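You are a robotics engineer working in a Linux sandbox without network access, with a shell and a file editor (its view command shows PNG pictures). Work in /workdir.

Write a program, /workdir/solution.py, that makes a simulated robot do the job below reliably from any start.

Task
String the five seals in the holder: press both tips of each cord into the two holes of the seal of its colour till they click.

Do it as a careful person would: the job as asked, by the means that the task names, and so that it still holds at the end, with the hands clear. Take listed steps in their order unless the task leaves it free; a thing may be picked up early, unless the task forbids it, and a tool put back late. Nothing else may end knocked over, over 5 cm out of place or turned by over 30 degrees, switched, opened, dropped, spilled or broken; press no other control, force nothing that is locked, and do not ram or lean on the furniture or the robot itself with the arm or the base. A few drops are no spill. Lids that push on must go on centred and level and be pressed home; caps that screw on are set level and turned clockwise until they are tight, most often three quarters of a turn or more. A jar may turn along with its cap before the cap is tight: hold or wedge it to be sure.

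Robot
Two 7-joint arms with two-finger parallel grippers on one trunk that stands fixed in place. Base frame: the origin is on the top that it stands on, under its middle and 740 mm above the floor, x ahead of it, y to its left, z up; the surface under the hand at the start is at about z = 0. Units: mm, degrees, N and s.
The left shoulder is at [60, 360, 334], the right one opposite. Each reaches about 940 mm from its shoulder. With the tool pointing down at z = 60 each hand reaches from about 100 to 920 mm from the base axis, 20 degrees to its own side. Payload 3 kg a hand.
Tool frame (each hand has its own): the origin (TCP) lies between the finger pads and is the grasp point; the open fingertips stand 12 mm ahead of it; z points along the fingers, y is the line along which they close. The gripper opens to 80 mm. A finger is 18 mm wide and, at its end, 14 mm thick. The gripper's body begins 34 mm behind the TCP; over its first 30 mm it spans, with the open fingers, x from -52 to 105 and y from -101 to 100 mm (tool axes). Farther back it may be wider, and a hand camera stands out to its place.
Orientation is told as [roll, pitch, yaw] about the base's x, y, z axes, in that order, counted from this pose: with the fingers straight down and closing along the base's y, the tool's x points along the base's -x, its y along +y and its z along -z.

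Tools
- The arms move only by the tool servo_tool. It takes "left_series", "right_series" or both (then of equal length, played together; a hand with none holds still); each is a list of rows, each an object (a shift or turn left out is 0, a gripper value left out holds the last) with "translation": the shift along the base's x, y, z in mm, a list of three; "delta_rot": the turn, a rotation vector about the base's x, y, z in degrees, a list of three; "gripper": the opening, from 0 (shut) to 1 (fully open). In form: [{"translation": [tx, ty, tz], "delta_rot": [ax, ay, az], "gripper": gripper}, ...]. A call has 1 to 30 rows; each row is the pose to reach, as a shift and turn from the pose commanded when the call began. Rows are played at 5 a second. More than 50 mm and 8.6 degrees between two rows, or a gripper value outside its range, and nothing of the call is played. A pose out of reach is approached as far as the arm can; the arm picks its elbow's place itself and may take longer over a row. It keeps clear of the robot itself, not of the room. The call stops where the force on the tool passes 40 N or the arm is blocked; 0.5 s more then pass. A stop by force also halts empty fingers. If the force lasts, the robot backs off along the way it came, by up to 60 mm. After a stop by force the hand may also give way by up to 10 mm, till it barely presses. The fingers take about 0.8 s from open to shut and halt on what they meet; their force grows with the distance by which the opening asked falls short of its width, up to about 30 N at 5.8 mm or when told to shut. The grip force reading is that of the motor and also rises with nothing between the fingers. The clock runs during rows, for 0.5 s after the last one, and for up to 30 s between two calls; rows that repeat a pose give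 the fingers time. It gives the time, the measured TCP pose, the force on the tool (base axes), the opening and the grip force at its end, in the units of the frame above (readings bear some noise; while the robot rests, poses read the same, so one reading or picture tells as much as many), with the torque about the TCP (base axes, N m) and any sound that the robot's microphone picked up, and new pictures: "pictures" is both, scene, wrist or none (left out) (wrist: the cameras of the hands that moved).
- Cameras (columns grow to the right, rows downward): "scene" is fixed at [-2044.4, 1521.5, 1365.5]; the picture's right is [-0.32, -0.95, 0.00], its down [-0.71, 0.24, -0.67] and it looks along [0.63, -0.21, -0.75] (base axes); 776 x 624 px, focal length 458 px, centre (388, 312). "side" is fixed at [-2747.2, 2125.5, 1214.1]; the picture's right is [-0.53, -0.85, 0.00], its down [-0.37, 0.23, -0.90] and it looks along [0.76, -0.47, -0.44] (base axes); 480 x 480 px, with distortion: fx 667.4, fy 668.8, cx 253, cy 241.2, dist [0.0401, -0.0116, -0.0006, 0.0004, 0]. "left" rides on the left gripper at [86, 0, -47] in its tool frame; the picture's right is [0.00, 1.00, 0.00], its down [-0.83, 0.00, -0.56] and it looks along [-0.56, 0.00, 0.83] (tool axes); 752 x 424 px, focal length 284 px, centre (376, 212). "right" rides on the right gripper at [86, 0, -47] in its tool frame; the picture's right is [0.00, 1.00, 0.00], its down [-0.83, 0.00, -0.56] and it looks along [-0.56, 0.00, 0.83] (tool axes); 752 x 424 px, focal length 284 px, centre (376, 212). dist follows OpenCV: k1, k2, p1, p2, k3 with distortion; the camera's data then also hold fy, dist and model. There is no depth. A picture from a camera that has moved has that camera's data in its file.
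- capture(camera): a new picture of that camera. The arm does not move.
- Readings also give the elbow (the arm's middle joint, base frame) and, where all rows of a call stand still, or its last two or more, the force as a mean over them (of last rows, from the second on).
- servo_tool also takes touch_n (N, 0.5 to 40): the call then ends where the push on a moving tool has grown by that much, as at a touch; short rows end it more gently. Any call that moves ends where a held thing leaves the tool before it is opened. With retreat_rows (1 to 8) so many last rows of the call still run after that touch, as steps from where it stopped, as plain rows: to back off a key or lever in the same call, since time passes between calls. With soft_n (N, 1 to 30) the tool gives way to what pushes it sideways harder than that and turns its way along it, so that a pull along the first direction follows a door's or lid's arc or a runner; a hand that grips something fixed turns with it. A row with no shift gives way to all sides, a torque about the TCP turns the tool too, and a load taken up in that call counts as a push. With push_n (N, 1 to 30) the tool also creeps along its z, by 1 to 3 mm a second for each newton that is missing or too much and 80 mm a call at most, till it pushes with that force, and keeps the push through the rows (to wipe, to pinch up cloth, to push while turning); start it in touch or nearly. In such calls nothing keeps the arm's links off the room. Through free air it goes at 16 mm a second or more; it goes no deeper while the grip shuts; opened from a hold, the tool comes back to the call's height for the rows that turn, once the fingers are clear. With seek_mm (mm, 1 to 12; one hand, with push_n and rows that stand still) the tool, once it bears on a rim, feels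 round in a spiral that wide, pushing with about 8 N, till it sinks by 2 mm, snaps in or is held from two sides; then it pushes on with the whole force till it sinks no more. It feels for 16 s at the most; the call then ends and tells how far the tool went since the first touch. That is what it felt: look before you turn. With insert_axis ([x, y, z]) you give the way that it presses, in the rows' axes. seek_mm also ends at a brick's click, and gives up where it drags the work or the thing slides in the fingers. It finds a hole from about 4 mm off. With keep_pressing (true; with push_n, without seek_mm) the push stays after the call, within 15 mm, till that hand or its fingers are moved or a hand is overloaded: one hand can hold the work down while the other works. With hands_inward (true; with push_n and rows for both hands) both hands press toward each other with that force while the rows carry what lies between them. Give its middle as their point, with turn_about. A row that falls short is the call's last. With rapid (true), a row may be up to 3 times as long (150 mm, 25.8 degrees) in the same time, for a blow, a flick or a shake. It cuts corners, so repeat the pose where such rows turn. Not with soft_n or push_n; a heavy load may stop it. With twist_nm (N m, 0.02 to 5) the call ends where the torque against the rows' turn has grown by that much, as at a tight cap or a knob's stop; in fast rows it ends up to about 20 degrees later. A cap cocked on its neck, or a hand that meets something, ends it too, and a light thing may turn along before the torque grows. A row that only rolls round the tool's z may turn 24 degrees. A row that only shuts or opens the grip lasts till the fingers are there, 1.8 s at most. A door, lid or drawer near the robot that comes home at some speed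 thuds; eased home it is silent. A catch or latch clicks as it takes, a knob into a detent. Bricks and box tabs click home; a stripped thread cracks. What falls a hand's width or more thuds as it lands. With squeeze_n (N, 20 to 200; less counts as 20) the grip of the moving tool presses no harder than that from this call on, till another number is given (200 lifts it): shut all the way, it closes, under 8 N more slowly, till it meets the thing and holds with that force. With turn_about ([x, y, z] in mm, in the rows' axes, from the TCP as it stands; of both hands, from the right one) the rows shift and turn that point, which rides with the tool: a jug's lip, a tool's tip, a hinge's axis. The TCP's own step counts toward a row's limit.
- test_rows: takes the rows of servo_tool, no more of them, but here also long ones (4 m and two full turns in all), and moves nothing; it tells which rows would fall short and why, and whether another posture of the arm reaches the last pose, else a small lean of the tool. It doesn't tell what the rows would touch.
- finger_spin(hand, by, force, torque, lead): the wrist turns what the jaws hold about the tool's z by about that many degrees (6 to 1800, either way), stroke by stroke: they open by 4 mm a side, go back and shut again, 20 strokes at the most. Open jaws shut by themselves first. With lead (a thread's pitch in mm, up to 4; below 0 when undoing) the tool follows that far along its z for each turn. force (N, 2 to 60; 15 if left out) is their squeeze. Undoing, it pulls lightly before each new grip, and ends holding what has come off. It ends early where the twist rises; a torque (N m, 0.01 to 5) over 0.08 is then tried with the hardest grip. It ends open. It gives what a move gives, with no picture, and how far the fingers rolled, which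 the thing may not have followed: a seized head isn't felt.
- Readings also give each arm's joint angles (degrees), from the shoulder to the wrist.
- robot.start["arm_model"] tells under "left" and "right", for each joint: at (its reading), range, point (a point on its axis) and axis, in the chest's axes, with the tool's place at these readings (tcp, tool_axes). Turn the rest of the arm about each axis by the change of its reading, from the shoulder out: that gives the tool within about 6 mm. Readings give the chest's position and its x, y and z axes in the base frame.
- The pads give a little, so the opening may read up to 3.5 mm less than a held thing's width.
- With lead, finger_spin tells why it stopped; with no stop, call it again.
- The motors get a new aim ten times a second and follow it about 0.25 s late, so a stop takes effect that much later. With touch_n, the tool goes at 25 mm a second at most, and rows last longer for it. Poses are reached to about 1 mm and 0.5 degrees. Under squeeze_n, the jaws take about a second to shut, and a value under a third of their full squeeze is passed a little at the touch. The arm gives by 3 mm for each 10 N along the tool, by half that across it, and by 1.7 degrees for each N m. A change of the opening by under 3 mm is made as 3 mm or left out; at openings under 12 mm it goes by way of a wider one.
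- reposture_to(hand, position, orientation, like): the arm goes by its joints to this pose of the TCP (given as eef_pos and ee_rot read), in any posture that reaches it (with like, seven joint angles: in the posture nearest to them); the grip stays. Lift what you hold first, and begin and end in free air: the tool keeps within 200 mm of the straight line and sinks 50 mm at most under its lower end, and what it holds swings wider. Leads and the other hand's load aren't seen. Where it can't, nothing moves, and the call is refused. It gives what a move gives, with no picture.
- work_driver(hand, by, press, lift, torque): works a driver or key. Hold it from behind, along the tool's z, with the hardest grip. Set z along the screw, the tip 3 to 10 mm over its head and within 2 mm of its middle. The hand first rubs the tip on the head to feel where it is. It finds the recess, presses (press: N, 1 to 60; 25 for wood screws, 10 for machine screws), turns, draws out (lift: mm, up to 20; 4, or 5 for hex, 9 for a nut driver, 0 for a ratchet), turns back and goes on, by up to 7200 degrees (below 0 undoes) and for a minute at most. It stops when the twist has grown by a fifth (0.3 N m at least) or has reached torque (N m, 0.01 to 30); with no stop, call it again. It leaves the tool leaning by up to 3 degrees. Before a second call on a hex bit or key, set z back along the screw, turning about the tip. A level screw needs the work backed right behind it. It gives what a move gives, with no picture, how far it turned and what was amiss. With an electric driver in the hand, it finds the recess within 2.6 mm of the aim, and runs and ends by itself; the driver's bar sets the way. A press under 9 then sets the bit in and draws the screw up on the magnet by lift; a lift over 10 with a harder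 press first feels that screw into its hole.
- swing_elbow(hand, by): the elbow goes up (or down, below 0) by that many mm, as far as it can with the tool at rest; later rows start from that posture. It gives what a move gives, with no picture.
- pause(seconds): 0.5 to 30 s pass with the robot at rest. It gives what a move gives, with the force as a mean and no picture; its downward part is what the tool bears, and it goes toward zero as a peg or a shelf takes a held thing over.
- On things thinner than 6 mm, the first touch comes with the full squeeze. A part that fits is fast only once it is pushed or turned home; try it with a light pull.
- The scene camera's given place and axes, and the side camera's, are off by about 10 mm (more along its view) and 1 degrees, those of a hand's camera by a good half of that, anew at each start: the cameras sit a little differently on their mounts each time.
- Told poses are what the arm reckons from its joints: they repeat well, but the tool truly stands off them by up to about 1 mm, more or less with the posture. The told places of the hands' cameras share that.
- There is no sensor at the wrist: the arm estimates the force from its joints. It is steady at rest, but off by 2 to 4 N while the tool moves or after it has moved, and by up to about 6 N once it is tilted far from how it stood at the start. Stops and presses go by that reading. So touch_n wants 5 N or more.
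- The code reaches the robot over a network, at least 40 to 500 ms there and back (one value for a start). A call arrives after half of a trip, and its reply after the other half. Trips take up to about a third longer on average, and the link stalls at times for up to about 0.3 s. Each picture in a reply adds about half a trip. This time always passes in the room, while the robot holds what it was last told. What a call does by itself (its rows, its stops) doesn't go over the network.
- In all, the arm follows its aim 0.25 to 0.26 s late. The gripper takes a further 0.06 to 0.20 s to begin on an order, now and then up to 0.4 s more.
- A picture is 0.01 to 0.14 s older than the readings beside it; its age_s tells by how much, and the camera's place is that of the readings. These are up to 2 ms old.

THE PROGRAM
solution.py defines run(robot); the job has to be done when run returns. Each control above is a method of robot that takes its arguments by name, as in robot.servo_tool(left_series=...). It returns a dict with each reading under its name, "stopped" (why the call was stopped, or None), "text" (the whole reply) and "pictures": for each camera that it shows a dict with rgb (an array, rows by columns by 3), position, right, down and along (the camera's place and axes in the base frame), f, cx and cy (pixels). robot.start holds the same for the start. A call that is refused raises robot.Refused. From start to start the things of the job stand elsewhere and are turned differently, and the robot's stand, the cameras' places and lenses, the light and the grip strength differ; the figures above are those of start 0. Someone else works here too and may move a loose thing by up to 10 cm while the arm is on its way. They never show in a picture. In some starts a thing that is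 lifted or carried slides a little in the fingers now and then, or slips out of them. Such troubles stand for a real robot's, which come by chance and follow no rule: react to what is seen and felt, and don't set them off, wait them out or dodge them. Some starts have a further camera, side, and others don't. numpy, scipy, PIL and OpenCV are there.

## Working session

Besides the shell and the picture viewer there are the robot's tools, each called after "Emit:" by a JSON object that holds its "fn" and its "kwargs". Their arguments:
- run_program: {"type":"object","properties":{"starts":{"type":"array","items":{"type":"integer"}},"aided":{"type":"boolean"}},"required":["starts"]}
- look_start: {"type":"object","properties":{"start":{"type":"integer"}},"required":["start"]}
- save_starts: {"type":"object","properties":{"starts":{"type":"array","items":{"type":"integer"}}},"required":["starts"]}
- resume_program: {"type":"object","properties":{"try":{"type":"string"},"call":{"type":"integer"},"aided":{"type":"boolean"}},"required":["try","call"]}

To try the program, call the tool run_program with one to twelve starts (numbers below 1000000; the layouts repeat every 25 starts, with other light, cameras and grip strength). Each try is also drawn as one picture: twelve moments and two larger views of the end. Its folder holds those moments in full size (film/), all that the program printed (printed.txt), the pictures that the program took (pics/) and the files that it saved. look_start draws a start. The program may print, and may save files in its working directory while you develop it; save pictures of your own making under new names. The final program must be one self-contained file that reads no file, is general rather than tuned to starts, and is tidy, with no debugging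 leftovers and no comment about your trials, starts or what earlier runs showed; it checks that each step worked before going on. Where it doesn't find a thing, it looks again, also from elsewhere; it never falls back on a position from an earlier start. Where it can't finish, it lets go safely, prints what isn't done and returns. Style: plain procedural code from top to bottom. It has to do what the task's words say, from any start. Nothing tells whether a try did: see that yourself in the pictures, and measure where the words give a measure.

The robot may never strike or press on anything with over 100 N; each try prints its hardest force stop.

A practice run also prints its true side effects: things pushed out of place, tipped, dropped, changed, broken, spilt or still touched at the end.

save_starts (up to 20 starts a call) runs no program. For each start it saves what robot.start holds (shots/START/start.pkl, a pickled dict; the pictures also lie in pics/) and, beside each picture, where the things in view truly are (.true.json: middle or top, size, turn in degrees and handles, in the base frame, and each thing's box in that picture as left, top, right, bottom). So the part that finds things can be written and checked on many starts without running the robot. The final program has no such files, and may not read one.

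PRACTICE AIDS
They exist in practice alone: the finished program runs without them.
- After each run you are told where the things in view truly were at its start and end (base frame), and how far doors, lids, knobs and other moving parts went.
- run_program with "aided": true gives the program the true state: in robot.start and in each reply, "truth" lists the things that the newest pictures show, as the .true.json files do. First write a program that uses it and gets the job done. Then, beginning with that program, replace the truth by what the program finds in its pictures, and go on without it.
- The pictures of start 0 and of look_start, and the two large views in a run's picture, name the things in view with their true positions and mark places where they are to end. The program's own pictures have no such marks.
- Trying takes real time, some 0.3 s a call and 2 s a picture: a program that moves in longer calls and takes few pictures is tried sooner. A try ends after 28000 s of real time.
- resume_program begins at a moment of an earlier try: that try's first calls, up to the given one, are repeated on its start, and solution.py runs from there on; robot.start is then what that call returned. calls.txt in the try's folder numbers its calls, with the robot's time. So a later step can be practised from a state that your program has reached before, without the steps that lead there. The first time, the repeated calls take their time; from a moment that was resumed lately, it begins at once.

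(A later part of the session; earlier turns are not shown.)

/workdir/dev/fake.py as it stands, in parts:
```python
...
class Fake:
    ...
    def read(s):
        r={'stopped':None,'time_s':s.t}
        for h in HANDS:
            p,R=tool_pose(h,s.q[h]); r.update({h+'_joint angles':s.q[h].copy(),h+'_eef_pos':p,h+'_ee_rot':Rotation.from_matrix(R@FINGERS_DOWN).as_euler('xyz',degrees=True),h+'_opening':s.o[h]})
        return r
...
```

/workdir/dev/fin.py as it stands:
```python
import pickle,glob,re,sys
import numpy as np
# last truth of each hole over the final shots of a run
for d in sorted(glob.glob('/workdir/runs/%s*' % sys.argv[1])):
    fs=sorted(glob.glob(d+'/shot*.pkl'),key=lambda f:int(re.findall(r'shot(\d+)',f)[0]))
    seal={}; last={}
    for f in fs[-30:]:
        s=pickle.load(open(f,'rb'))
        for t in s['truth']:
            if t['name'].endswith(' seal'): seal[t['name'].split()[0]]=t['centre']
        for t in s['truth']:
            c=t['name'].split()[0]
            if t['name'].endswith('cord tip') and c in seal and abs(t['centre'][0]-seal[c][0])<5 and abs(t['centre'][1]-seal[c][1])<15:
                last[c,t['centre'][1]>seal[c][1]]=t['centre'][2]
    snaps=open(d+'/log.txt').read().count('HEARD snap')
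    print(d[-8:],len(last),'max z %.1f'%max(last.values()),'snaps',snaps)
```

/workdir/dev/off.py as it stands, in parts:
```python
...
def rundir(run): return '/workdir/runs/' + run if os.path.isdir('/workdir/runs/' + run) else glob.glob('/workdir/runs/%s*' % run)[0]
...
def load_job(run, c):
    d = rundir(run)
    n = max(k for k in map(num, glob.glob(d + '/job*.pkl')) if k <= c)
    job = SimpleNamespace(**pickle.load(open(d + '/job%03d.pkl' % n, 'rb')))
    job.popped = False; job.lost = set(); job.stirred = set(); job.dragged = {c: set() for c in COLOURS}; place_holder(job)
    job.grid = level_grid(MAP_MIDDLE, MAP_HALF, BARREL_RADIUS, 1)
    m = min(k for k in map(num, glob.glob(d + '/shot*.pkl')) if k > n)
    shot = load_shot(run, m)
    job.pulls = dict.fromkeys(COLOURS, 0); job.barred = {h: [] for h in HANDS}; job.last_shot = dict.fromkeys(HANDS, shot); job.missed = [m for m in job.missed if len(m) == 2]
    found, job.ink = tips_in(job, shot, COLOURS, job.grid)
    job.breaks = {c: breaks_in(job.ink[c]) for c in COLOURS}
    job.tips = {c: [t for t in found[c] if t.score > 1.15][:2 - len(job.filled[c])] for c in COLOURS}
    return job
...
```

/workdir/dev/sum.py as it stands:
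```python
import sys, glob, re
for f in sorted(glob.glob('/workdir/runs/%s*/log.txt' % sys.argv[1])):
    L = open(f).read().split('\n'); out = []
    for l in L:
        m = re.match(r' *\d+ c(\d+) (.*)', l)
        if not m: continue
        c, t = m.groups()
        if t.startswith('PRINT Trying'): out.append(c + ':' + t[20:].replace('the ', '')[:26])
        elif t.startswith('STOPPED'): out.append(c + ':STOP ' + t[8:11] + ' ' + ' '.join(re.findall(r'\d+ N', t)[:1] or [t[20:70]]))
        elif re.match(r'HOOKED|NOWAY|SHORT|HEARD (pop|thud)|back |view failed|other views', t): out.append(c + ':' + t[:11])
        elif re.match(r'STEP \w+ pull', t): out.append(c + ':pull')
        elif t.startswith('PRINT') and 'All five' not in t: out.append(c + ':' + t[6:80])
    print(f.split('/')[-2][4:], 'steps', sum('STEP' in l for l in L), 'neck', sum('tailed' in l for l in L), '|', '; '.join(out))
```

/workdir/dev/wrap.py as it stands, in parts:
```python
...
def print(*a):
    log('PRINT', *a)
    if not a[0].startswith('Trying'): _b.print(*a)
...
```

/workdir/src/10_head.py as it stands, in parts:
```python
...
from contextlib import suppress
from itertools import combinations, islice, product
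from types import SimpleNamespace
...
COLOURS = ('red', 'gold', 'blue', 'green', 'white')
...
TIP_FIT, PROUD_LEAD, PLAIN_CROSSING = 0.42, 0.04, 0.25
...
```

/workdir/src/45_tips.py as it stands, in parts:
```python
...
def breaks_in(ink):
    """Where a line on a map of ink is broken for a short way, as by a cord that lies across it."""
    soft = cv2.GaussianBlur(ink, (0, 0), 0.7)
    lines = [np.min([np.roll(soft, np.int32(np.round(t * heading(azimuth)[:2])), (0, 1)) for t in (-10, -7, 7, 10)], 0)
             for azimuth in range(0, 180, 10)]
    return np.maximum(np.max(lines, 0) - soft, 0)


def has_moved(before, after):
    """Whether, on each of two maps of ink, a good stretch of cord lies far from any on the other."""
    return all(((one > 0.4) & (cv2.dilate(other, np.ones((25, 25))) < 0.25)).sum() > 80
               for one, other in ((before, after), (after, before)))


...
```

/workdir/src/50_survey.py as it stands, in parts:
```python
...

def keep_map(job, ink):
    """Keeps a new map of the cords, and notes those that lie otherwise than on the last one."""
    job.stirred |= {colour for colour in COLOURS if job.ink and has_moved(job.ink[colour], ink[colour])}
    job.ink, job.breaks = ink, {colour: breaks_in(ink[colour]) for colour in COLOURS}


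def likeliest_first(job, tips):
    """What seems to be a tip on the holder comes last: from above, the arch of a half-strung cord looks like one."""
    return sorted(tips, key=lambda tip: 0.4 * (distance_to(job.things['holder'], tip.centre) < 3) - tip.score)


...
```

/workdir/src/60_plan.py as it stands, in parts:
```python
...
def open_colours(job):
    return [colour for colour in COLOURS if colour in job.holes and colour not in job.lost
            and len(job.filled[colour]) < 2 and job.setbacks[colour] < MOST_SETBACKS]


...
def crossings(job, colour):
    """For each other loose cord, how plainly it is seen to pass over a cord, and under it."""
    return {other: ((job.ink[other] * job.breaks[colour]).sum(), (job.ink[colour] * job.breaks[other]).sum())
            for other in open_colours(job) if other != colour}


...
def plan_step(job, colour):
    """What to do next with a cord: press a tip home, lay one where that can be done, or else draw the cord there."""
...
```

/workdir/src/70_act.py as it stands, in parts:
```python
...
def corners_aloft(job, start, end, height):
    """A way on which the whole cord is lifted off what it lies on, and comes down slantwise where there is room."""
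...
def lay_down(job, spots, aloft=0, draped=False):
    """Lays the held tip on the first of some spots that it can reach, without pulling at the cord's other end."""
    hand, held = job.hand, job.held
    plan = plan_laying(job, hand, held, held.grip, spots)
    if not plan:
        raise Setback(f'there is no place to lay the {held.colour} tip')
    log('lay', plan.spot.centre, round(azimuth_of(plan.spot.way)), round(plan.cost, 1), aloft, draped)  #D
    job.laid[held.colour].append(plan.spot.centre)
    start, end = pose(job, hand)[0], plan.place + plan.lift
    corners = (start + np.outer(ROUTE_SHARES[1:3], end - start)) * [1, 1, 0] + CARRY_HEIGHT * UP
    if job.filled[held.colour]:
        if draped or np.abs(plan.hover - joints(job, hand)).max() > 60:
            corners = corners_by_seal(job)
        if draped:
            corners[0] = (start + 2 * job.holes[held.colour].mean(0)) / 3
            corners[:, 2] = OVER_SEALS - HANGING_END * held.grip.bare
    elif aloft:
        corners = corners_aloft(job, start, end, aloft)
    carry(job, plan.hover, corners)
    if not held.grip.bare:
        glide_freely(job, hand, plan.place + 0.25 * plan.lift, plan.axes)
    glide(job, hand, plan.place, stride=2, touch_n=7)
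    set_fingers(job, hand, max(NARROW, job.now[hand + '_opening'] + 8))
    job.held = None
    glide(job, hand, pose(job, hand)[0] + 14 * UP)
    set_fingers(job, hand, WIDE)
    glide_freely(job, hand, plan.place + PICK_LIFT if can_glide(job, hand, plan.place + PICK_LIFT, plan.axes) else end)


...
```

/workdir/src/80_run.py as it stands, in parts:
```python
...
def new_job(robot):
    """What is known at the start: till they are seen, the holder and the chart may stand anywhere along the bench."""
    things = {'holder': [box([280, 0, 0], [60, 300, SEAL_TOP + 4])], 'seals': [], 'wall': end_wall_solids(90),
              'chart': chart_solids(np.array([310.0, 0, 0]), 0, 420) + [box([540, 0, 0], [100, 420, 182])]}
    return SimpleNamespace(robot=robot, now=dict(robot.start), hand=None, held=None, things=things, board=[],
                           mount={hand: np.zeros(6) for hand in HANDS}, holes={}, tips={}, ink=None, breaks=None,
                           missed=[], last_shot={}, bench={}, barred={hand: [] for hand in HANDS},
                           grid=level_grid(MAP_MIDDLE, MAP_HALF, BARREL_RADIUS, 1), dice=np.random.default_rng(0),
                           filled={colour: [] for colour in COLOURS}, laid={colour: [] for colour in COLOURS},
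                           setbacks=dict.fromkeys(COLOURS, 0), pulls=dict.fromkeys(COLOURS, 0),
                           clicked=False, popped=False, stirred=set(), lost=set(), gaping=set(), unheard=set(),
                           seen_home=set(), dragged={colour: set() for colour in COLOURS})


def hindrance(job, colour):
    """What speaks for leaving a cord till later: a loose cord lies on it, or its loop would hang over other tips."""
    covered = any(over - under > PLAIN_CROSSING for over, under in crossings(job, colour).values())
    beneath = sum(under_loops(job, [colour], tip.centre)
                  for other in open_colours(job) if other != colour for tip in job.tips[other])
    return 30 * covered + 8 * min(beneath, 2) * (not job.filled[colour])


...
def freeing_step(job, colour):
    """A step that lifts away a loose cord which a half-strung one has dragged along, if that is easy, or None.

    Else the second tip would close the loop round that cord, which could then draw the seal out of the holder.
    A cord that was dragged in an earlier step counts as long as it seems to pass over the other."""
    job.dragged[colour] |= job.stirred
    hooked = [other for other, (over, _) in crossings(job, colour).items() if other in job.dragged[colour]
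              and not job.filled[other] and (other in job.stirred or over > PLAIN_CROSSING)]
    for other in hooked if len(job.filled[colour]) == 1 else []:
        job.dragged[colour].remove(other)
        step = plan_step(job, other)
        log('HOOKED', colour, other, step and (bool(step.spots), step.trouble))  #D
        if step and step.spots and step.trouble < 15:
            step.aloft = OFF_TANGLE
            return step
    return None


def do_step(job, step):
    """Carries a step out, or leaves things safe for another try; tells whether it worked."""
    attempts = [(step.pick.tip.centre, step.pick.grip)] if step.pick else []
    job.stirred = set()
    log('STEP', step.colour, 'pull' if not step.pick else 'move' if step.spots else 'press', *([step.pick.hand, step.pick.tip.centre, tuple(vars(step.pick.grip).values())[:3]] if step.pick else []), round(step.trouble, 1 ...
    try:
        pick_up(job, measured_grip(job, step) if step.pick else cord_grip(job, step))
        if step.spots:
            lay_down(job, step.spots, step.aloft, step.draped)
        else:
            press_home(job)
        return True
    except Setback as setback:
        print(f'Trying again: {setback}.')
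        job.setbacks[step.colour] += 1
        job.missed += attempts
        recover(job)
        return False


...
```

Emit:
{"fn": "run_program", "kwargs": {"starts": [337,312,342,344,345,338,862,887,867,870,713,547], "aided": true}}

```text
start 337: the program ran to its end; ended at 1364 s after 1050 calls; force stops 0; side effects: none; picture: runs/037_start337/film.png
truly, at the start (base frame, mm): red cord middle [125.0, -63.0, 2.0]; red cord tip middle [185.0, -49.0, 4.0], turned -74.0 degrees; red cord tip middle [196.0, -86.0, 4.0], turned -74.0 degrees; gold cord middle [139.0, 169.0, 2.0]; gold cord tip middle [210.0, 165.0, 4.0], turned -78.0 degrees; blue cord middle [49.0, -103.0, 2.0]; blue cord tip middle [119.0, -109.0, 4.0], turned -111.0 degrees; blue cord tip middle [106.0, -145.0, 4.0], turned -111.0 degrees; green cord middle [108.0, 84.0, 3.0]; green cord tip middle [175.0, 82.0, 4.0], turned -68.0 degrees; green cord tip middle [155.0, 39.0, 4.0], turned -95.0 degrees; white cord middle [129.0, 62.0, 4.0]; white cord tip middle [181.0, 94.0, 4.0], turned -99.0 degrees; seal chart middle [479.0, 91.0, 89.0], turned -95.0 degrees; red seal middle [271.0, 190.0, 31.0], turned -90.0 degrees; white seal middle [271.0, -130.0, 31.0], turned -90.0 degrees
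truly, at the end (base frame, mm): red cord middle [250.0, 217.0, 65.0]; red cord tip middle [271.0, 201.0, 60.0], turned -80.0 degrees; red cord tip middle [271.0, 180.0, 60.0], turned 106.0 degrees; gold cord middle [249.0, 86.0, 62.0]; gold cord tip middle [271.0, 100.0, 60.0], turned 73.0 degrees; gold cord tip middle [271.0, 121.0, 60.0], turned 162.0 degrees; blue cord middle [255.0, 46.0, 55.0]; blue cord tip middle [271.0, 40.0, 61.0], turned -101.0 degrees; blue cord tip middle [271.0, 19.0, 60.0], turned 34.0 degrees; green cord middle [265.0, -88.0, 66.0]; green cord tip middle [271.0, -39.0, 60.0], turned 152.0 degrees; green cord tip middle [271.0, -60.0, 60.0], turned -117.0 degrees; white cord middle [262.0, -94.0, 68.0]; white cord tip middle [271.0, -140.0, 60.0], turned -163.0 degrees; white cord tip middle [271.0, -119.0, 60.0], turned 63.0 degrees; green cord cone middle [556.0, -470.0, 84.0], turned -90.0 degrees
All five seals are strung.

start 312: the program ran to its end; ended at 1928 s after 1196 calls; force stops 0; side effects: none; picture: runs/037_start312/film.png
truly, at the start (base frame, mm): red cord middle [125.0, -63.0, 2.0]; gold cord middle [139.0, 169.0, 2.0]; blue cord middle [49.0, -103.0, 2.0]; blue cord tip middle [119.0, -109.0, 4.0], turned -111.0 degrees; green cord middle [108.0, 84.0, 3.0]; green cord tip middle [175.0, 82.0, 4.0], turned -68.0 degrees; white cord middle [129.0, 62.0, 4.0]; white cord tip middle [210.0, 46.0, 4.0], turned -98.0 degrees; seal chart middle [479.0, 91.0, 89.0], turned -95.0 degrees; box of seals middle [516.0, 600.0, 50.0], turned -85.0 degrees; white seal middle [271.0, -130.0, 31.0], turned -90.0 degrees; green seal middle [271.0, -50.0, 31.0], turned -90.0 degrees; green cord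 cone middle [556.0, -470.0, 84.0], turned -90.0 degrees; red seal middle [271.0, 190.0, 31.0], turned -90.0 degrees; blue seal middle [271.0, 30.0, 31.0], turned -90.0 degrees; gold seal middle [271.0, 110.0, 31.0], turned -90.0 degrees
truly, at the end (base frame, mm): red cord middle [239.0, 196.0, 60.0]; red cord tip middle [271.0, 180.0, 61.0], turned 14.0 degrees; red cord tip middle [271.0, 201.0, 60.0], turned -34.0 degrees; gold cord middle [244.0, 127.0, 57.0]; gold cord tip middle [271.0, 120.0, 60.0], turned 163.0 degrees; blue cord middle [245.0, 6.0, 60.0]; blue cord tip middle [271.0, 19.0, 60.0], turned -10.0 degrees; blue cord tip middle [271.0, 40.0, 60.0], turned 26.0 degrees; green cord middle [245.0, -31.0, 56.0]; green cord tip middle [271.0, -60.0, 60.0], turned -20.0 degrees; green cord tip middle [271.0, -39.0, 60.0], turned -35.0 degrees; white cord middle [292.0, -104.0, 52.0]; white cord tip middle [271.0, -140.0, 60.0], turned 61.0 degrees; white cord tip middle [271.0, -119.0, 60.0], turned 153.0 degrees; green cord cone middle [556.0, -470.0, 84.0], turned -90.0 degrees; white cord cone middle [506.0, -590.0, 84.0], turned -90.0 degrees
All five seals are strung.

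start 342: the program ran to its end; ended at 1421 s after 937 calls; force stops 0; side effects: none; picture: runs/037_start342/film.png
truly, at the start (base frame, mm): seal chart middle [477.0, -101.0, 89.0], turned -110.0 degrees; box of seals middle [516.0, 600.0, 50.0], turned -85.0 degrees; green seal middle [271.0, -50.0, 31.0], turned -90.0 degrees; white seal middle [271.0, -130.0, 31.0], turned -90.0 degrees; blue seal middle [271.0, 30.0, 31.0], turned -90.0 degrees; gold seal middle [271.0, 110.0, 31.0], turned -90.0 degrees
truly, at the end (base frame, mm): red cord middle [248.0, 196.0, 61.0]; red cord tip middle [271.0, 179.0, 60.0], turned 163.0 degrees; red cord tip middle [271.0, 200.0, 61.0], turned 27.0 degrees; gold cord middle [255.0, 76.0, 68.0]; gold cord tip middle [272.0, 99.0, 61.0], turned -79.0 degrees; gold cord tip middle [272.0, 120.0, 60.0], turned -119.0 degrees; blue cord middle [251.0, 47.0, 62.0]; blue cord tip middle [271.0, 40.0, 60.0], turned 98.0 degrees; blue cord tip middle [271.0, 19.0, 60.0], turned -105.0 degrees; green cord middle [268.0, -44.0, 65.0]; green cord tip middle [271.0, -61.0, 61.0], turned 16.0 degrees; green cord tip middle [271.0, -40.0, 60.0], turned 12.0 degrees; white cord middle [249.0, -101.0, 62.0]; white cord tip middle [271.0, -120.0, 60.0], turned -74.0 degrees; white cord tip middle [271.0, -141.0, 60.0], turned -162.0 degrees; green cord cone middle [556.0, -470.0, 84.0], turned -90.0 degrees
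All five seals are strung.

start 344: the program ran to its end; ended at 1304 s after 1071 calls; force stops 0; side effects: none; picture: runs/037_start344/film.png
truly, at the start (base frame, mm): seal chart middle [492.0, -48.0, 89.0], turned -76.0 degrees; box of seals middle [516.0, 600.0, 50.0], turned -85.0 degrees; gold seal middle [271.0, 110.0, 31.0], turned -90.0 degrees
truly, at the end (base frame, mm): red cord middle [236.0, 197.0, 65.0]; red cord tip middle [271.0, 180.0, 60.0], turned -114.0 degrees; red cord tip middle [271.0, 201.0, 60.0], turned -126.0 degrees; gold cord middle [250.0, 122.0, 59.0]; gold cord tip middle [271.0, 120.0, 60.0], turned 115.0 degrees; gold cord tip middle [271.0, 99.0, 60.0], turned 162.0 degrees; blue cord middle [261.0, 29.0, 62.0]; blue cord tip middle [271.0, 20.0, 60.0], turned -146.0 degrees; blue cord tip middle [271.0, 41.0, 60.0], turned 119.0 degrees; green cord middle [297.0, -61.0, 58.0]; green cord tip middle [271.0, -39.0, 60.0], turned -34.0 degrees; green cord tip middle [271.0, -60.0, 60.0], turned 116.0 degrees; white cord middle [235.0, -123.0, 64.0]; white cord tip middle [271.0, -141.0, 60.0], turned -73.0 degrees; white cord tip middle [271.0, -120.0, 60.0], turned -164.0 degrees; green cord cone middle [556.0, -470.0, 84.0], turned -90.0 degrees
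All five seals are strung.

start 345: the program ran to its end; ended at 1469 s after 1043 calls; force stops 0; side effects: none; picture: runs/037_start345/film.png
truly, at the start (base frame, mm): white seal middle [271.0, -130.0, 31.0], turned -90.0 degrees; seal chart middle [483.0, 83.0, 89.0], turned -109.0 degrees; green seal middle [271.0, -50.0, 31.0], turned -90.0 degrees; box of seals middle [516.0, 600.0, 50.0], turned -85.0 degrees; red seal middle [271.0, 190.0, 31.0], turned -90.0 degrees; gold seal middle [271.0, 110.0, 31.0], turned -90.0 degrees; green cord cone middle [556.0, -470.0, 84.0], turned -90.0 degrees
truly, at the end (base frame, mm): red cord middle [237.0, 195.0, 64.0]; red cord tip middle [271.0, 180.0, 60.0], turned 65.0 degrees; red cord tip middle [271.0, 201.0, 60.0], turned -34.0 degrees; gold cord middle [241.0, 131.0, 62.0]; blue cord tip middle [271.0, 41.0, 60.0], turned 57.0 degrees; green cord middle [248.0, -40.0, 46.0]; green cord tip middle [271.0, -60.0, 60.0], turned -118.0 degrees; green cord tip middle [271.0, -39.0, 60.0], turned -118.0 degrees; white cord middle [296.0, -106.0, 70.0]; white cord tip middle [271.0, -120.0, 61.0], turned 27.0 degrees; white cord tip middle [271.0, -141.0, 60.0], turned 28.0 degrees; green cord cone middle [556.0, -470.0, 84.0], turned -90.0 degrees; white cord cone middle [506.0, -590.0, 84.0], turned -90.0 degrees; box of seals middle [516.0, 600.0, 50.0], turned -85.0 degrees
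All five seals are strung.

start 338: the program ran to its end; ended at 1433 s after 1125 calls; force stops 0; side effects: none; picture: runs/037_start338/film.png
truly, at the start (base frame, mm): seal chart middle [481.0, 14.0, 89.0], turned -114.0 degrees; box of seals middle [516.0, 600.0, 50.0], turned -85.0 degrees; green seal middle [271.0, -50.0, 31.0], turned -90.0 degrees; white seal middle [271.0, -130.0, 31.0], turned -90.0 degrees; green cord cone middle [556.0, -470.0, 84.0], turned -90.0 degrees
truly, at the end (base frame, mm): red cord middle [238.0, 201.0, 63.0]; red cord tip middle [271.0, 201.0, 61.0], turned 28.0 degrees; red cord tip middle [271.0, 179.0, 60.0], turned -108.0 degrees; gold cord middle [269.0, 110.0, 65.0]; gold cord tip middle [272.0, 100.0, 60.0], turned 34.0 degrees; blue cord middle [254.0, 60.0, 56.0]; blue cord tip middle [271.0, 41.0, 60.0], turned 106.0 degrees; green cord middle [237.0, -39.0, 63.0]; green cord tip middle [271.0, -39.0, 60.0], turned 145.0 degrees; green cord tip middle [271.0, -60.0, 60.0], turned -73.0 degrees; white cord middle [291.0, -104.0, 54.0]; white cord tip middle [271.0, -120.0, 60.0], turned 24.0 degrees; white cord tip middle [271.0, -141.0, 60.0], turned -53.0 degrees; green cord cone middle [556.0, -470.0, 84.0], turned -90.0 degrees; white cord cone middle [506.0, -590.0, 84.0], turned -90.0 degrees; box of seals middle [516.0, 600.0, 50.0], turned -85.0 degrees
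All five seals are strung.

start 862: the program ran to its end; ended at 1424 s after 998 calls; force stops 0; side effects: none; picture: runs/037_start862/film.png
truly, at the start (base frame, mm): box of seals middle [516.0, 600.0, 50.0], turned -85.0 degrees; seal chart middle [479.0, 90.0, 89.0], turned -95.0 degrees; white seal middle [271.0, -130.0, 31.0], turned -90.0 degrees; green seal middle [271.0, -50.0, 31.0], turned -90.0 degrees; blue seal middle [271.0, 30.0, 31.0], turned -90.0 degrees; red seal middle [271.0, 190.0, 31.0], turned -90.0 degrees; green cord cone middle [556.0, -470.0, 84.0], turned -90.0 degrees
truly, at the end (base frame, mm): red cord middle [294.0, 165.0, 69.0]; red cord tip middle [271.0, 179.0, 60.0], turned 72.0 degrees; red cord tip middle [271.0, 200.0, 60.0], turned -107.0 degrees; gold cord middle [269.0, 147.0, 68.0]; gold cord tip middle [271.0, 120.0, 60.0], turned 125.0 degrees; gold cord tip middle [271.0, 99.0, 60.0], turned -11.0 degrees; blue cord middle [244.0, 40.0, 56.0]; blue cord tip middle [271.0, 40.0, 60.0], turned -14.0 degrees; blue cord tip middle [271.0, 19.0, 60.0], turned 28.0 degrees; green cord middle [241.0, -65.0, 60.0]; green cord tip middle [271.0, -39.0, 60.0], turned -125.0 degrees; green cord tip middle [271.0, -60.0, 60.0], turned -33.0 degrees; white cord middle [290.0, -100.0, 55.0]; white cord tip middle [271.0, -141.0, 60.0], turned 152.0 degrees; white cord tip middle [271.0, -120.0, 60.0], turned 107.0 degrees; green cord cone middle [556.0, -470.0, 84.0], turned -90.0 degrees
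All five seals are strung.

start 887: the program ran to its end; ended at 1686 s after 1280 calls; force stops 0; side effects: none; picture: runs/037_start887/film.png
truly, at the start (base frame, mm): red cord middle [125.0, -63.0, 2.0]; gold cord middle [139.0, 169.0, 2.0]; blue cord middle [48.0, -103.0, 2.0]; blue cord tip middle [119.0, -109.0, 4.0], turned -111.0 degrees; blue cord tip middle [106.0, -145.0, 4.0], turned -111.0 degrees; green cord middle [108.0, 84.0, 3.0]; green cord tip middle [175.0, 82.0, 4.0], turned -68.0 degrees; white cord middle [129.0, 62.0, 4.0]; white cord tip middle [181.0, 94.0, 4.0], turned -99.0 degrees; seal chart middle [479.0, 90.0, 89.0], turned -95.0 degrees; box of seals middle [516.0, 600.0, 50.0], turned -85.0 degrees; red seal middle [271.0, 190.0, 31.0], turned -90.0 degrees; green cord cone middle [556.0, -470.0, 84.0], turned -90.0 degrees; white seal middle [271.0, -130.0, 31.0], turned -90.0 degrees; green seal middle [271.0, -50.0, 31.0], turned -90.0 degrees; gold seal middle [271.0, 110.0, 31.0], turned -90.0 degrees
truly, at the end (base frame, mm): red cord middle [263.0, 216.0, 56.0]; red cord tip middle [271.0, 201.0, 60.0], turned 145.0 degrees; red cord tip middle [271.0, 180.0, 60.0], turned 150.0 degrees; gold cord middle [251.0, 122.0, 61.0]; gold cord tip middle [272.0, 99.0, 60.0], turned 160.0 degrees; blue cord middle [260.0, 64.0, 63.0]; blue cord tip middle [271.0, 40.0, 60.0], turned 161.0 degrees; blue cord tip middle [271.0, 20.0, 60.0], turned 121.0 degrees; green cord middle [246.0, -40.0, 57.0]; green cord tip middle [271.0, -39.0, 60.0], turned -172.0 degrees; green cord tip middle [271.0, -60.0, 60.0], turned -28.0 degrees; white cord middle [262.0, -94.0, 59.0]; white cord tip middle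 [271.0, -119.0, 60.0], turned -73.0 degrees; white cord tip middle [271.0, -140.0, 60.0], turned 17.0 degrees; green cord cone middle [556.0, -470.0, 84.0], turned -90.0 degrees; white cord cone middle [506.0, -590.0, 84.0], turned -90.0 degrees
All five seals are strung.

start 867: the program ran to its end; ended at 1169 s after 968 calls; force stops 0; side effects: none; picture: runs/037_start867/film.png
truly, at the start (base frame, mm): seal chart middle [477.0, -101.0, 89.0], turned -110.0 degrees; box of seals middle [516.0, 600.0, 50.0], turned -85.0 degrees; gold seal middle [271.0, 110.0, 31.0], turned -90.0 degrees; white seal middle [271.0, -130.0, 31.0], turned -90.0 degrees; green seal middle [271.0, -50.0, 31.0], turned -90.0 degrees
truly, at the end (base frame, mm): red cord middle [251.0, 221.0, 70.0]; red cord tip middle [271.0, 200.0, 60.0], turned -170.0 degrees; red cord tip middle [271.0, 179.0, 60.0], turned 63.0 degrees; blue cord middle [235.0, 33.0, 65.0]; blue cord tip middle [271.0, 19.0, 60.0], turned 62.0 degrees; blue cord tip middle [271.0, 40.0, 60.0], turned -27.0 degrees; green cord middle [238.0, -52.0, 56.0]; green cord tip middle [271.0, -60.0, 60.0], turned 79.0 degrees; green cord tip middle [271.0, -40.0, 60.0], turned -10.0 degrees; white cord middle [249.0, -104.0, 62.0]; white cord tip middle [271.0, -120.0, 60.0], turned -74.0 degrees; white cord tip middle [271.0, -141.0, 60.0], turned -163.0 degrees; green cord cone middle [556.0, -470.0, 84.0], turned -90.0 degrees; white cord cone middle [506.0, -590.0, 84.0], turned -90.0 degrees; box of seals middle [516.0, 600.0, 50.0], turned -85.0 degrees; seal chart middle [477.0, -101.0, 89.0], turned -110.0 degrees
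All five seals are strung.

start 870: the program ran to its end; ended at 1504 s after 1217 calls; force stops 0; side effects: none; picture: runs/037_start870/film.png
truly, at the start (base frame, mm): box of seals middle [516.0, 600.0, 50.0], turned -85.0 degrees; seal chart middle [483.0, 83.0, 89.0], turned -109.0 degrees; red seal middle [271.0, 190.0, 31.0], turned -90.0 degrees; green cord cone middle [556.0, -470.0, 84.0], turned -90.0 degrees; white seal middle [271.0, -130.0, 31.0], turned -90.0 degrees
truly, at the end (base frame, mm): red cord middle [263.0, 225.0, 64.0]; red cord tip middle [271.0, 180.0, 60.0], turned -118.0 degrees; red cord tip middle [271.0, 201.0, 60.0], turned 146.0 degrees; gold cord middle [251.0, 136.0, 60.0]; green cord middle [266.0, -13.0, 66.0]; green cord tip middle [271.0, -60.0, 60.0], turned 107.0 degrees; green cord tip middle [271.0, -39.0, 61.0], turned 14.0 degrees; white cord middle [266.0, -95.0, 68.0]; white cord tip middle [271.0, -120.0, 60.0], turned -62.0 degrees; white cord tip middle [271.0, -141.0, 60.0], turned -64.0 degrees; green cord cone middle [556.0, -470.0, 84.0], turned -90.0 degrees; white cord cone middle [506.0, -590.0, 84.0], turned -90.0 degrees; box of seals middle [516.0, 600.0, 50.0], turned -85.0 degrees
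All five seals are strung.

start 713: the program ran to its end; ended at 1302 s after 1041 calls; force stops 0; side effects: none; picture: runs/037_start713/film.png
truly, at the start (base frame, mm): seal chart middle [481.0, 14.0, 89.0], turned -114.0 degrees; green cord cone middle [556.0, -470.0, 84.0], turned -90.0 degrees; box of seals middle [516.0, 600.0, 50.0], turned -85.0 degrees; white seal middle [271.0, -130.0, 31.0], turned -90.0 degrees; green seal middle [271.0, -50.0, 31.0], turned -90.0 degrees
truly, at the end (base frame, mm): red cord middle [236.0, 201.0, 63.0]; red cord tip middle [271.0, 200.0, 60.0], turned -64.0 degrees; red cord tip middle [271.0, 180.0, 60.0], turned -57.0 degrees; gold cord middle [253.0, 140.0, 67.0]; gold cord tip middle [271.0, 99.0, 60.0], turned -153.0 degrees; gold cord tip middle [271.0, 120.0, 61.0], turned -108.0 degrees; blue cord middle [247.0, 10.0, 57.0]; blue cord tip middle [271.0, 41.0, 60.0], turned 116.0 degrees; blue cord tip middle [271.0, 20.0, 60.0], turned -162.0 degrees; green cord middle [235.0, -40.0, 59.0]; green cord tip middle [271.0, -39.0, 61.0], turned -119.0 degrees; green cord tip middle [271.0, -60.0, 60.0], turned -164.0 degrees; white cord middle [282.0, -95.0, 67.0]; white cord tip middle [271.0, -141.0, 60.0], turned -152.0 degrees; white cord tip middle [271.0, -120.0, 60.0], turned 155.0 degrees; green cord cone middle [556.0, -470.0, 84.0], turned -90.0 degrees
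All five seals are strung.

start 547: the program ran to its end; ended at 1529 s after 949 calls; force stops 0; side effects: none; picture: runs/037_start547/film.png
truly, at the start (base frame, mm): seal chart middle [429.0, 34.0, 89.0], turned -104.0 degrees; box of seals middle [516.0, 600.0, 50.0], turned -85.0 degrees; green seal middle [271.0, -50.0, 31.0], turned -90.0 degrees; white seal middle [271.0, -130.0, 31.0], turned -90.0 degrees; blue seal middle [271.0, 30.0, 31.0], turned -90.0 degrees; gold seal middle [271.0, 110.0, 31.0], turned -90.0 degrees
truly, at the end (base frame, mm): red cord middle [246.0, 187.0, 61.0]; red cord tip middle [271.0, 200.0, 60.0], turned 154.0 degrees; red cord tip middle [271.0, 179.0, 60.0], turned -73.0 degrees; gold cord middle [237.0, 109.0, 56.0]; gold cord tip middle [271.0, 100.0, 60.0], turned 25.0 degrees; gold cord tip middle [271.0, 121.0, 60.0], turned -35.0 degrees; blue cord middle [293.0, 34.0, 57.0]; blue cord tip middle [271.0, 20.0, 60.0], turned 116.0 degrees; blue cord tip middle [271.0, 41.0, 60.0], turned -109.0 degrees; green cord middle [237.0, -62.0, 68.0]; green cord tip middle [271.0, -61.0, 60.0], turned -123.0 degrees; green cord tip middle [271.0, -40.0, 60.0], turned 155.0 degrees; white cord middle [296.0, -156.0, 68.0]; white cord tip middle [271.0, -119.0, 60.0], turned 20.0 degrees; white cord tip middle [271.0, -140.0, 60.0], turned 64.0 degrees; green cord cone middle [556.0, -470.0, 84.0], turned -90.0 degrees
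All five seals are strung.
```

```bash
cd /workdir; python3 dev/sum.py 037 | cut -c1-260; python3 dev/fin.py 037 | cut -c1-200; grep -h -E "HOOKED|pinch" runs/037_*/log.txt | cut -c1-120; for d in runs/037_start312 runs/037_start887; do grep STEP $d/log.txt | awk '{printf "%s-%s(%s) ", substr($4,1,2), $5, $NF}'; echo; done
```

```text
start312 steps 30 neck 0 | 98:other views; 447:HOOKED gold; 487:something lies under finge; 535:pull; 575:pull; 985:HOOKED blue
start337 steps 26 neck 0 | 
start338 steps 28 neck 0 | 399:other views
start342 steps 22 neck 0 | 
start344 steps 28 neck 0 | 782:green tip cannot be taken 
start345 steps 25 neck 0 | 
start547 steps 22 neck 0 | 
start713 steps 26 neck 0 | 746:other views
start862 steps 24 neck 0 | 138:HOOKED blue
start867 steps 24 neck 0 | 
start870 steps 31 neck 0 | 45:NOWAY right; 45:arm finds no way to its ne; 206:other views; 433:something lies under finge; 577:HOOKED whit; 762:pull
start887 steps 33 neck 0 | 795:NOWAY right; 795:arm finds no way to its ne; 890:HOOKED gree; 973:pull; 997:something lies under finge; 1005:pull
start312 10 max z 61.0 snaps 10
start337 8 max z 61.0 snaps 10
start338 10 max z 61.0 snaps 10
start342 10 max z 61.0 snaps 10
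start344 10 max z 60.0 snaps 10
start345 10 max z 61.0 snaps 10
start547 8 max z 60.0 snaps 10
start713 10 max z 61.0 snaps 10
start862 10 max z 60.0 snaps 10
start867 10 max z 60.0 snaps 10
start870 10 max z 61.0 snaps 10
start887 10 max z 60.0 snaps 10
 742 c447 HOOKED gold green (True, 1.6114533954523906)
 926 c552 pinch right [212.4 118.5   4. ] [-0.7 -0.7  0.1] (0, 180, -30) 7.7
1000 c592 pinch right [208.8   9.1   5.5] [ 0.2 -0.9  0.4] (25, 0, 55) 22.0
1615 c985 HOOKED blue green (False, 0)
 209 c138 HOOKED blue red (True, 5.566415882084807)
 745 c577 HOOKED white green (True, 1.2735046518107036)
 994 c779 pinch right [232.2  41.1  20.5] [-0.6  0.5 -0.6] (0, 180, 30) 9.0
1185 c890 HOOKED green red (True, 7.445232103147469)
1316 c989 pinch right [241.    8.5  32.5] [ 0.3 -0.7  0.6] (0, 0, -55) 15.0
1364 c1022 pinch right [217.5  90.2  11.5] [-0.6 -0.8 -0. ] (25, 180, -30) 28.4
bl-move(3.3) bl-move(5.3) wh-move(7.3) wh-move(2.4) wh-move(5.1) wh-press(0) wh-press(0) gr-move(1.8) go-move(2.4) gr-move(5.1) go-move(5.6) go-press(0) gr-move(1.6) bl-move(9.1) re-move(6.8) go-pull(16) bl-pull(16) go-move(0.8) go-press(0) gr-move(4.7) gr-move(5.4) re-move(4.9) re-press(0) re-move(1.7) re-press(0) bl-move(12.9) bl-press(0) gr-press(0) gr-press(0) bl-press(0) 
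bl-move(3.5) bl-move(6.7) bl-move(1.4) wh-move(4.6) wh-move(6.1) wh-move(10.1) wh-move(4.9) wh-press(0) go-move(1.6) go-move(2.2) go-press(0) go-press(0) bl-move(4.9) wh-move(1.7) wh-press(0) bl-move(5.9) bl-press(0) bl-press(0) re-move(2.3) re-move(7.2) re-move(6.4) re-move(7.0) gr-move(2.4) gr-move(6.8) gr-press(0) re-move(7.4) re-press(0) gr-pull(16) re-pull(16) re-move(2.1) re-press(0) gr-move(10.8) gr-press(0) 
```

```bash
cd /workdir && cat > /tmp/t7.py <<'EOF'
exec(open('/workdir/dev/off.py').read())
log = lambda *a: None
for run in sys.argv[2:]:
    jobs = sorted(map(num, glob.glob(rundir(run) + '/job*.pkl')))
    for c in jobs[:int(sys.argv[1])]:
        job = load_job(run, c)
        line = []
        for colour in open_colours(job):
            s = plan_step(job, colour)
            cov = max([o - u for o, u in crossings(job, colour).values()] + [0])
            line.append('%s %s t%.0f c%.0f h%.0f(%.1f)' % (colour[:2], s and ('P' if not s.spots else 'm' if s.pick else 'pull'), s.trouble if s else -1, s.cost if s else -1, hindrance(job, colour), cov))
        print(run[-3:], c, ' | '.join(line))
EOF
time python3 /tmp/t7.py 5 037_start887 037_start312 037_start337 037_start862; grep -h STEP runs/037_start337/log.txt | awk '{printf "%s-%s ", substr($4,1,2), $5}'; echo;  grep -h STEP runs/037_start862/log.txt | awk '{printf "%s-%s ", substr($4,1,2), $5}'
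```

```text
887 31 re m t2 c11 h16(0.0) | go m t2 c8 h16(0.0) | bl m t3 c5 h8(0.0) | gr m t4 c6 h16(0.2) | wh m t2 c6 h8(0.0)
887 58 re m t2 c10 h46(1.7) | go m t2 c9 h16(0.0) | bl m t6 c17 h8(0.0) | gr m t2 c5 h16(0.2) | wh m t2 c3 h8(0.0)
887 82 re m t2 c10 h16(0.0) | go m t2 c8 h16(0.0) | bl m t2 c13 h8(0.0) | gr m t2 c5 h46(3.5) | wh m t5 c6 h8(0.2)
887 106 re m t2 c11 h16(0.0) | go m t2 c9 h16(0.0) | bl P t0 c0 h38(2.2) | gr m t4 c22 h46(0.4) | wh m t5 c6 h8(0.0)
887 136 re m t2 c11 h16(0.0) | go m t2 c8 h8(0.0) | bl m t4 c9 h8(0.0) | gr m t5 c11 h16(0.0) | wh m t6 c11 h8(0.0)
312 31 re m t2 c12 h16(0.0) | go m t2 c10 h16(0.0) | bl m t3 c5 h8(0.0) | gr m t5 c8 h46(1.1) | wh m t2 c6 h8(0.0)
312 58 re m t2 c13 h46(2.8) | go m t3 c10 h16(0.0) | bl m t6 c22 h8(0.0) | gr m t3 c7 h46(1.7) | wh m t2 c3 h8(0.0)
312 87 re m t3 c14 h16(0.0) | go m t2 c11 h16(0.0) | bl P t0 c0 h38(17.1) | gr m t3 c6 h46(1.2) | wh m t7 c8 h8(0.0)
312 121 re m t7 c17 h46(1.0) | go m t2 c13 h30(1.3) | bl pull t16 c34 h30(9.6) | gr m t3 c8 h16(0.0) | wh m t2 c10 h8(0.0)
312 145 re m t8 c19 h46(3.9) | go m t2 c13 h30(1.5) | bl pull t16 c34 h30(11.9) | gr m t2 c5 h16(0.0) | wh m t4 c11 h8(0.0)
337 31 re m t2 c12 h16(0.0) | go m t2 c9 h16(0.0) | bl m t3 c5 h8(0.0) | gr m t7 c9 h46(1.6) | wh m t2 c6 h8(0.0)
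337 58 re m t2 c12 h46(1.9) | go m t3 c10 h16(0.0) | bl m t6 c20 h8(0.0) | gr m t4 c7 h46(1.8) | wh m t2 c3 h8(0.0)
337 85 re m t3 c13 h16(0.0) | go m t2 c10 h8(0.0) | bl P t0 c0 h30(22.5) | gr m t2 c5 h46(0.9) | wh pull t16 c32 h8(0.0)
337 111 re m t3 c7 h8(0.0) | go m t1 c9 h16(0.0) | bl m t4 c20 h38(18.0) | gr m t3 c21 h46(1.3) | wh m t7 c8 h38(1.3)
337 140 re m t6 c26 h8(0.1) | go m t4 c19 h38(13.8) | bl m t5 c14 h30(15.0) | gr m t7 c23 h30(0.9) | wh m t9 c25 h0(0.0)
862 31 re m t3 c13 h16(0.0) | go m t2 c10 h16(0.0) | bl m t3 c5 h8(0.0) | gr m t5 c8 h46(1.5) | wh m t2 c6 h8(0.0)
862 59 re m t3 c13 h46(2.4) | go m t2 c10 h16(0.0) | bl m t3 c18 h8(0.0) | gr m t3 c6 h46(1.7) | wh m t2 c3 h8(0.0)
862 83 re m t3 c13 h46(0.4) | go m t2 c9 h16(0.0) | bl P t0 c0 h8(0.0) | gr m t3 c6 h46(1.4) | wh m t2 c3 h8(0.0)
862 134 re m t6 c16 h16(0.0) | go m t2 c9 h16(0.0) | bl m t4 c10 h30(2.8) | gr m t5 c6 h38(1.8) | wh m t7 c8 h38(1.1)
862 165 re m t8 c18 h46(17.6) | go m t2 c9 h16(0.0) | bl m t8 c11 h0(0.0) | gr m t3 c4 h30(1.6) | wh m t4 c5 h30(5.2)
bl-move bl-move go-move re-move re-move wh-move wh-move wh-press wh-move wh-press go-move go-move gr-move gr-move gr-move gr-press gr-move gr-press go-press go-move go-press bl-move re-press re-press bl-press bl-press 
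bl-move bl-move bl-press re-move bl-move bl-press wh-move wh-move wh-press wh-move wh-press go-move gr-move gr-press gr-move gr-press re-move re-press re-press go-move go-move go-move go-press go-press 
real	1m52.252s
user	1m51.529s
sys	0m0.880s
```

```bash
cd /workdir && cp -r src /tmp/src037 && cat > /tmp/e.py <<'EOF'
import os; os.chdir('/workdir')
def rep(f, a, b):
    s = open('src/' + f).read(); assert s.count(a) == 1, (f, a, s.count(a)); open('src/' + f, 'w').write(s.replace(a, b))
rep('50_survey.py', '''def keep_map(job, ink):
    """Keeps a new map of the cords, and notes those that lie otherwise than on the last one."""
    job.stirred |= {colour for colour in COLOURS if job.ink and has_moved(job.ink[colour], ink[colour])}
    job.ink, job.breaks = ink, {colour: breaks_in(ink[colour]) for colour in COLOURS}
''', '''def keep_map(job, ink):
    """Keeps a new map of the cords, notes those that have moved, and how plainly each passes over each other one.

    A picture often leaves that in doubt, but a cord that has lain still cannot have come to lie on top."""
    job.stirred |= {colour for colour in COLOURS if job.ink and has_moved(job.ink[colour], ink[colour])}
    job.ink, breaks = ink, {colour: breaks_in(ink[colour]) for colour in COLOURS}
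    seen = {(upper, lower): (ink[upper] * breaks[lower]).sum() for upper, lower in permutations(COLOURS, 2)}
    job.over = {(upper, lower): plainness for (upper, lower), plainness in seen.items()
                if ((upper, lower) in job.over or upper in job.stirred) and plainness + seen[lower, upper] > 0.05}
''')
rep('10_head.py', 'import combinations, islice, product', 'import combinations, islice, permutations, product')
rep('60_plan.py', '''    return {other: ((job.ink[other] * job.breaks[colour]).sum(), (job.ink[colour] * job.breaks[other]).sum())
''', '''    return {other: (job.over.get((other, colour), 0), job.over.get((colour, other), 0))
''')
rep('70_act.py', '''        corners = corners_aloft(job, start, end, aloft)
''', '''        corners = corners_aloft(job, start, end, aloft)
        job.over = {(upper, lower): seen for (upper, lower), seen in job.over.items() if lower != held.colour}
''')
rep('80_run.py', '''    """A step that lifts away a loose cord which a half-strung one has dragged along, if that is easy, or None.

    Else the second tip would close the loop round that cord, which could then draw the seal out of the holder.
    A cord that was dragged in an earlier step counts as long as it seems to pass over the other."""
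    job.dragged[colour] |= job.stirred
    hooked = [other for other, (over, _) in crossings(job, colour).items() if other in job.dragged[colour]
              and not job.filled[other] and (other in job.stirred or over > PLAIN_CROSSING)]
    for other in hooked if len(job.filled[colour]) == 1 else []:
        job.dragged[colour].remove(other)
''', '''    """A step that lifts away a loose cord which a half-strung one has dragged or passes under, if that is easy.

    Else the second tip would close the loop round that cord, which could then draw the seal out of the holder."""
    hooked = [other for other, (over, _) in crossings(job, colour).items()
              if not job.filled[other] and (other in job.stirred or over > PLAIN_CROSSING)]
    for other in hooked if len(job.filled[colour]) == 1 else []:
''')
rep('80_run.py', "    job.stirred = set()\n", "    job.stirred = {step.colour}\n")
rep('80_run.py', "seen_home=set(), dragged={colour: set() for colour in COLOURS})", "seen_home=set())")
rep('80_run.py', "ink=None, breaks=None,", "ink=None, over={},")
rep('80_run.py', "stirred=set(), lost=set(), gaping=set(), unheard=set(),\n                           seen_home=set())", "stirred=set(COLOURS), lost=set(), gaping=set(),\n                           unheard=set(), seen_home=set())")
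EOF
python3 /tmp/e.py && grep -n "breaks" src/*.py && python3 - <<'EOF'
s = open('/workdir/dev/off.py').read()
s = s.replace("job.stirred = set(); job.dragged = {c: set() for c in COLOURS};", "job.stirred = set(); job.over = getattr(job, 'over', {});").replace("    job.breaks = {c: breaks_in(job.ink[c]) for c in COLOURS}\n", "")
open('/workdir/dev/off.py', 'w').write(s)
EOF
cat > /tmp/t8.py <<'EOF'
exec(open('/workdir/dev/off.py').read())
from multiprocessing import Pool
log = lambda *a: None
def one(d):
    run = os.path.basename(d); out = []
    L = open(d + '/log.txt').read().split('\n')
    steps = [(int(l.split()[1][1:]), l.split()[3], l.split()[4]) for l in L if ' STEP ' in l]
    tops = [int(l.split()[1][1:]) for l in L if ' top ' in l and int(l.split()[-1]) > 240]
    jobs = sorted(map(num, glob.glob(d + '/job*.pkl')))
    J = SimpleNamespace(ink=None, over={}, stirred=set(COLOURS)); last = None
    for i, c in enumerate(jobs[:-1]):
        job = load_job(run, c)
        keep_map(J, job.ink)
        br = {k: breaks_in(job.ink[k]) for k in COLOURS}
        if last and len(job.filled[last]) < 2:
            raw = {o: ((job.ink[o] * br[last]).sum(), (job.ink[last] * br[o]).sum()) for o in open_colours(job) if o != last}
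            job.over = J.over; new = crossings(job, last)
            a, b = (any(o - u > PLAIN_CROSSING for o, u in x.values()) for x in (raw, new))
            free = len(job.filled[last]) == 1 and any(o > PLAIN_CROSSING and not job.filled[k] for k, (o, u) in new.items())
            out.append((run[-3:], c, last, len(job.filled[last]), a, b, free, sorted(J.stirred - {last}), {k: np.round(v, 1).tolist() for k, v in new.items() if v[0] > .25}))
        s = [s for s in steps if c <= s[0] <= jobs[i + 1]]
        if s:
            last = s[0][1]; J.stirred = {last}
            if any(c < t <= jobs[i + 1] + 1 for t in tops): J.over = {k: v for k, v in J.over.items() if k[1] != last}
    return out
with Pool(2) as p: R = sum(p.map(one, sorted(glob.glob('/workdir/runs/037_*'))), [])
print(len(R), 'covered before', sum(r[4] for r in R), 'now', sum(r[5] for r in R), 'free', sum(r[6] for r in R))
for r in R:
    if r[5] or r[6]: print(*r)
EOF
time python3 /tmp/t8.py | cut -c1-150
```

```text
src/45_tips.py:74:def breaks_in(ink):
src/50_survey.py:129:    job.ink, breaks = ink, {colour: breaks_in(ink[colour]) for colour in COLOURS}
src/50_survey.py:130:    seen = {(upper, lower): (ink[upper] * breaks[lower]).sum() for upper, lower in permutations(COLOURS, 2)}
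259 covered before 42 now 10 free 5
312 335 gold 0 True True False [] {'green': [9.199999809265137, 2.9000000953674316]}
312 359 green 0 True True False ['gold'] {'gold': [1.5, 0.6000000238418579]}
312 443 gold 1 False False True ['green'] {'green': [1.899999976158142, 2.799999952316284]}
312 571 gold 1 True True True [] {'red': [2.4000000953674316, 11.800000190734863], 'green': [1.399999976158142, 0.0]}
312 611 blue 0 True True False ['green'] {'green': [8.100000381469727, 6.599999904632568]}
312 636 gold 1 False False True [] {'red': [4.0, 11.399999618530273]}
312 741 green 0 True True False ['blue'] {'blue': [18.399999618530273, 5.099999904632568]}
312 981 blue 1 True True True ['green'] {'green': [2.4000000953674316, 1.0]}
337 165 red 0 True True False ['blue'] {'blue': [23.899999618530273, 8.899999618530273]}
337 772 blue 0 True True False [] {'red': [4.900000095367432, 1.399999976158142]}
867 543 red 0 True True False ['green'] {'green': [0.30000001192092896, 0.10000000149011612]}
870 573 white 1 False False True [] {'green': [1.5, 1.2000000476837158]}
887 1000 green 1 True True False [] {'red': [2.200000047683716, 0.4000000059604645]}
real	0m53.867s
user	1m37.776s
sys	0m2.930s
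```

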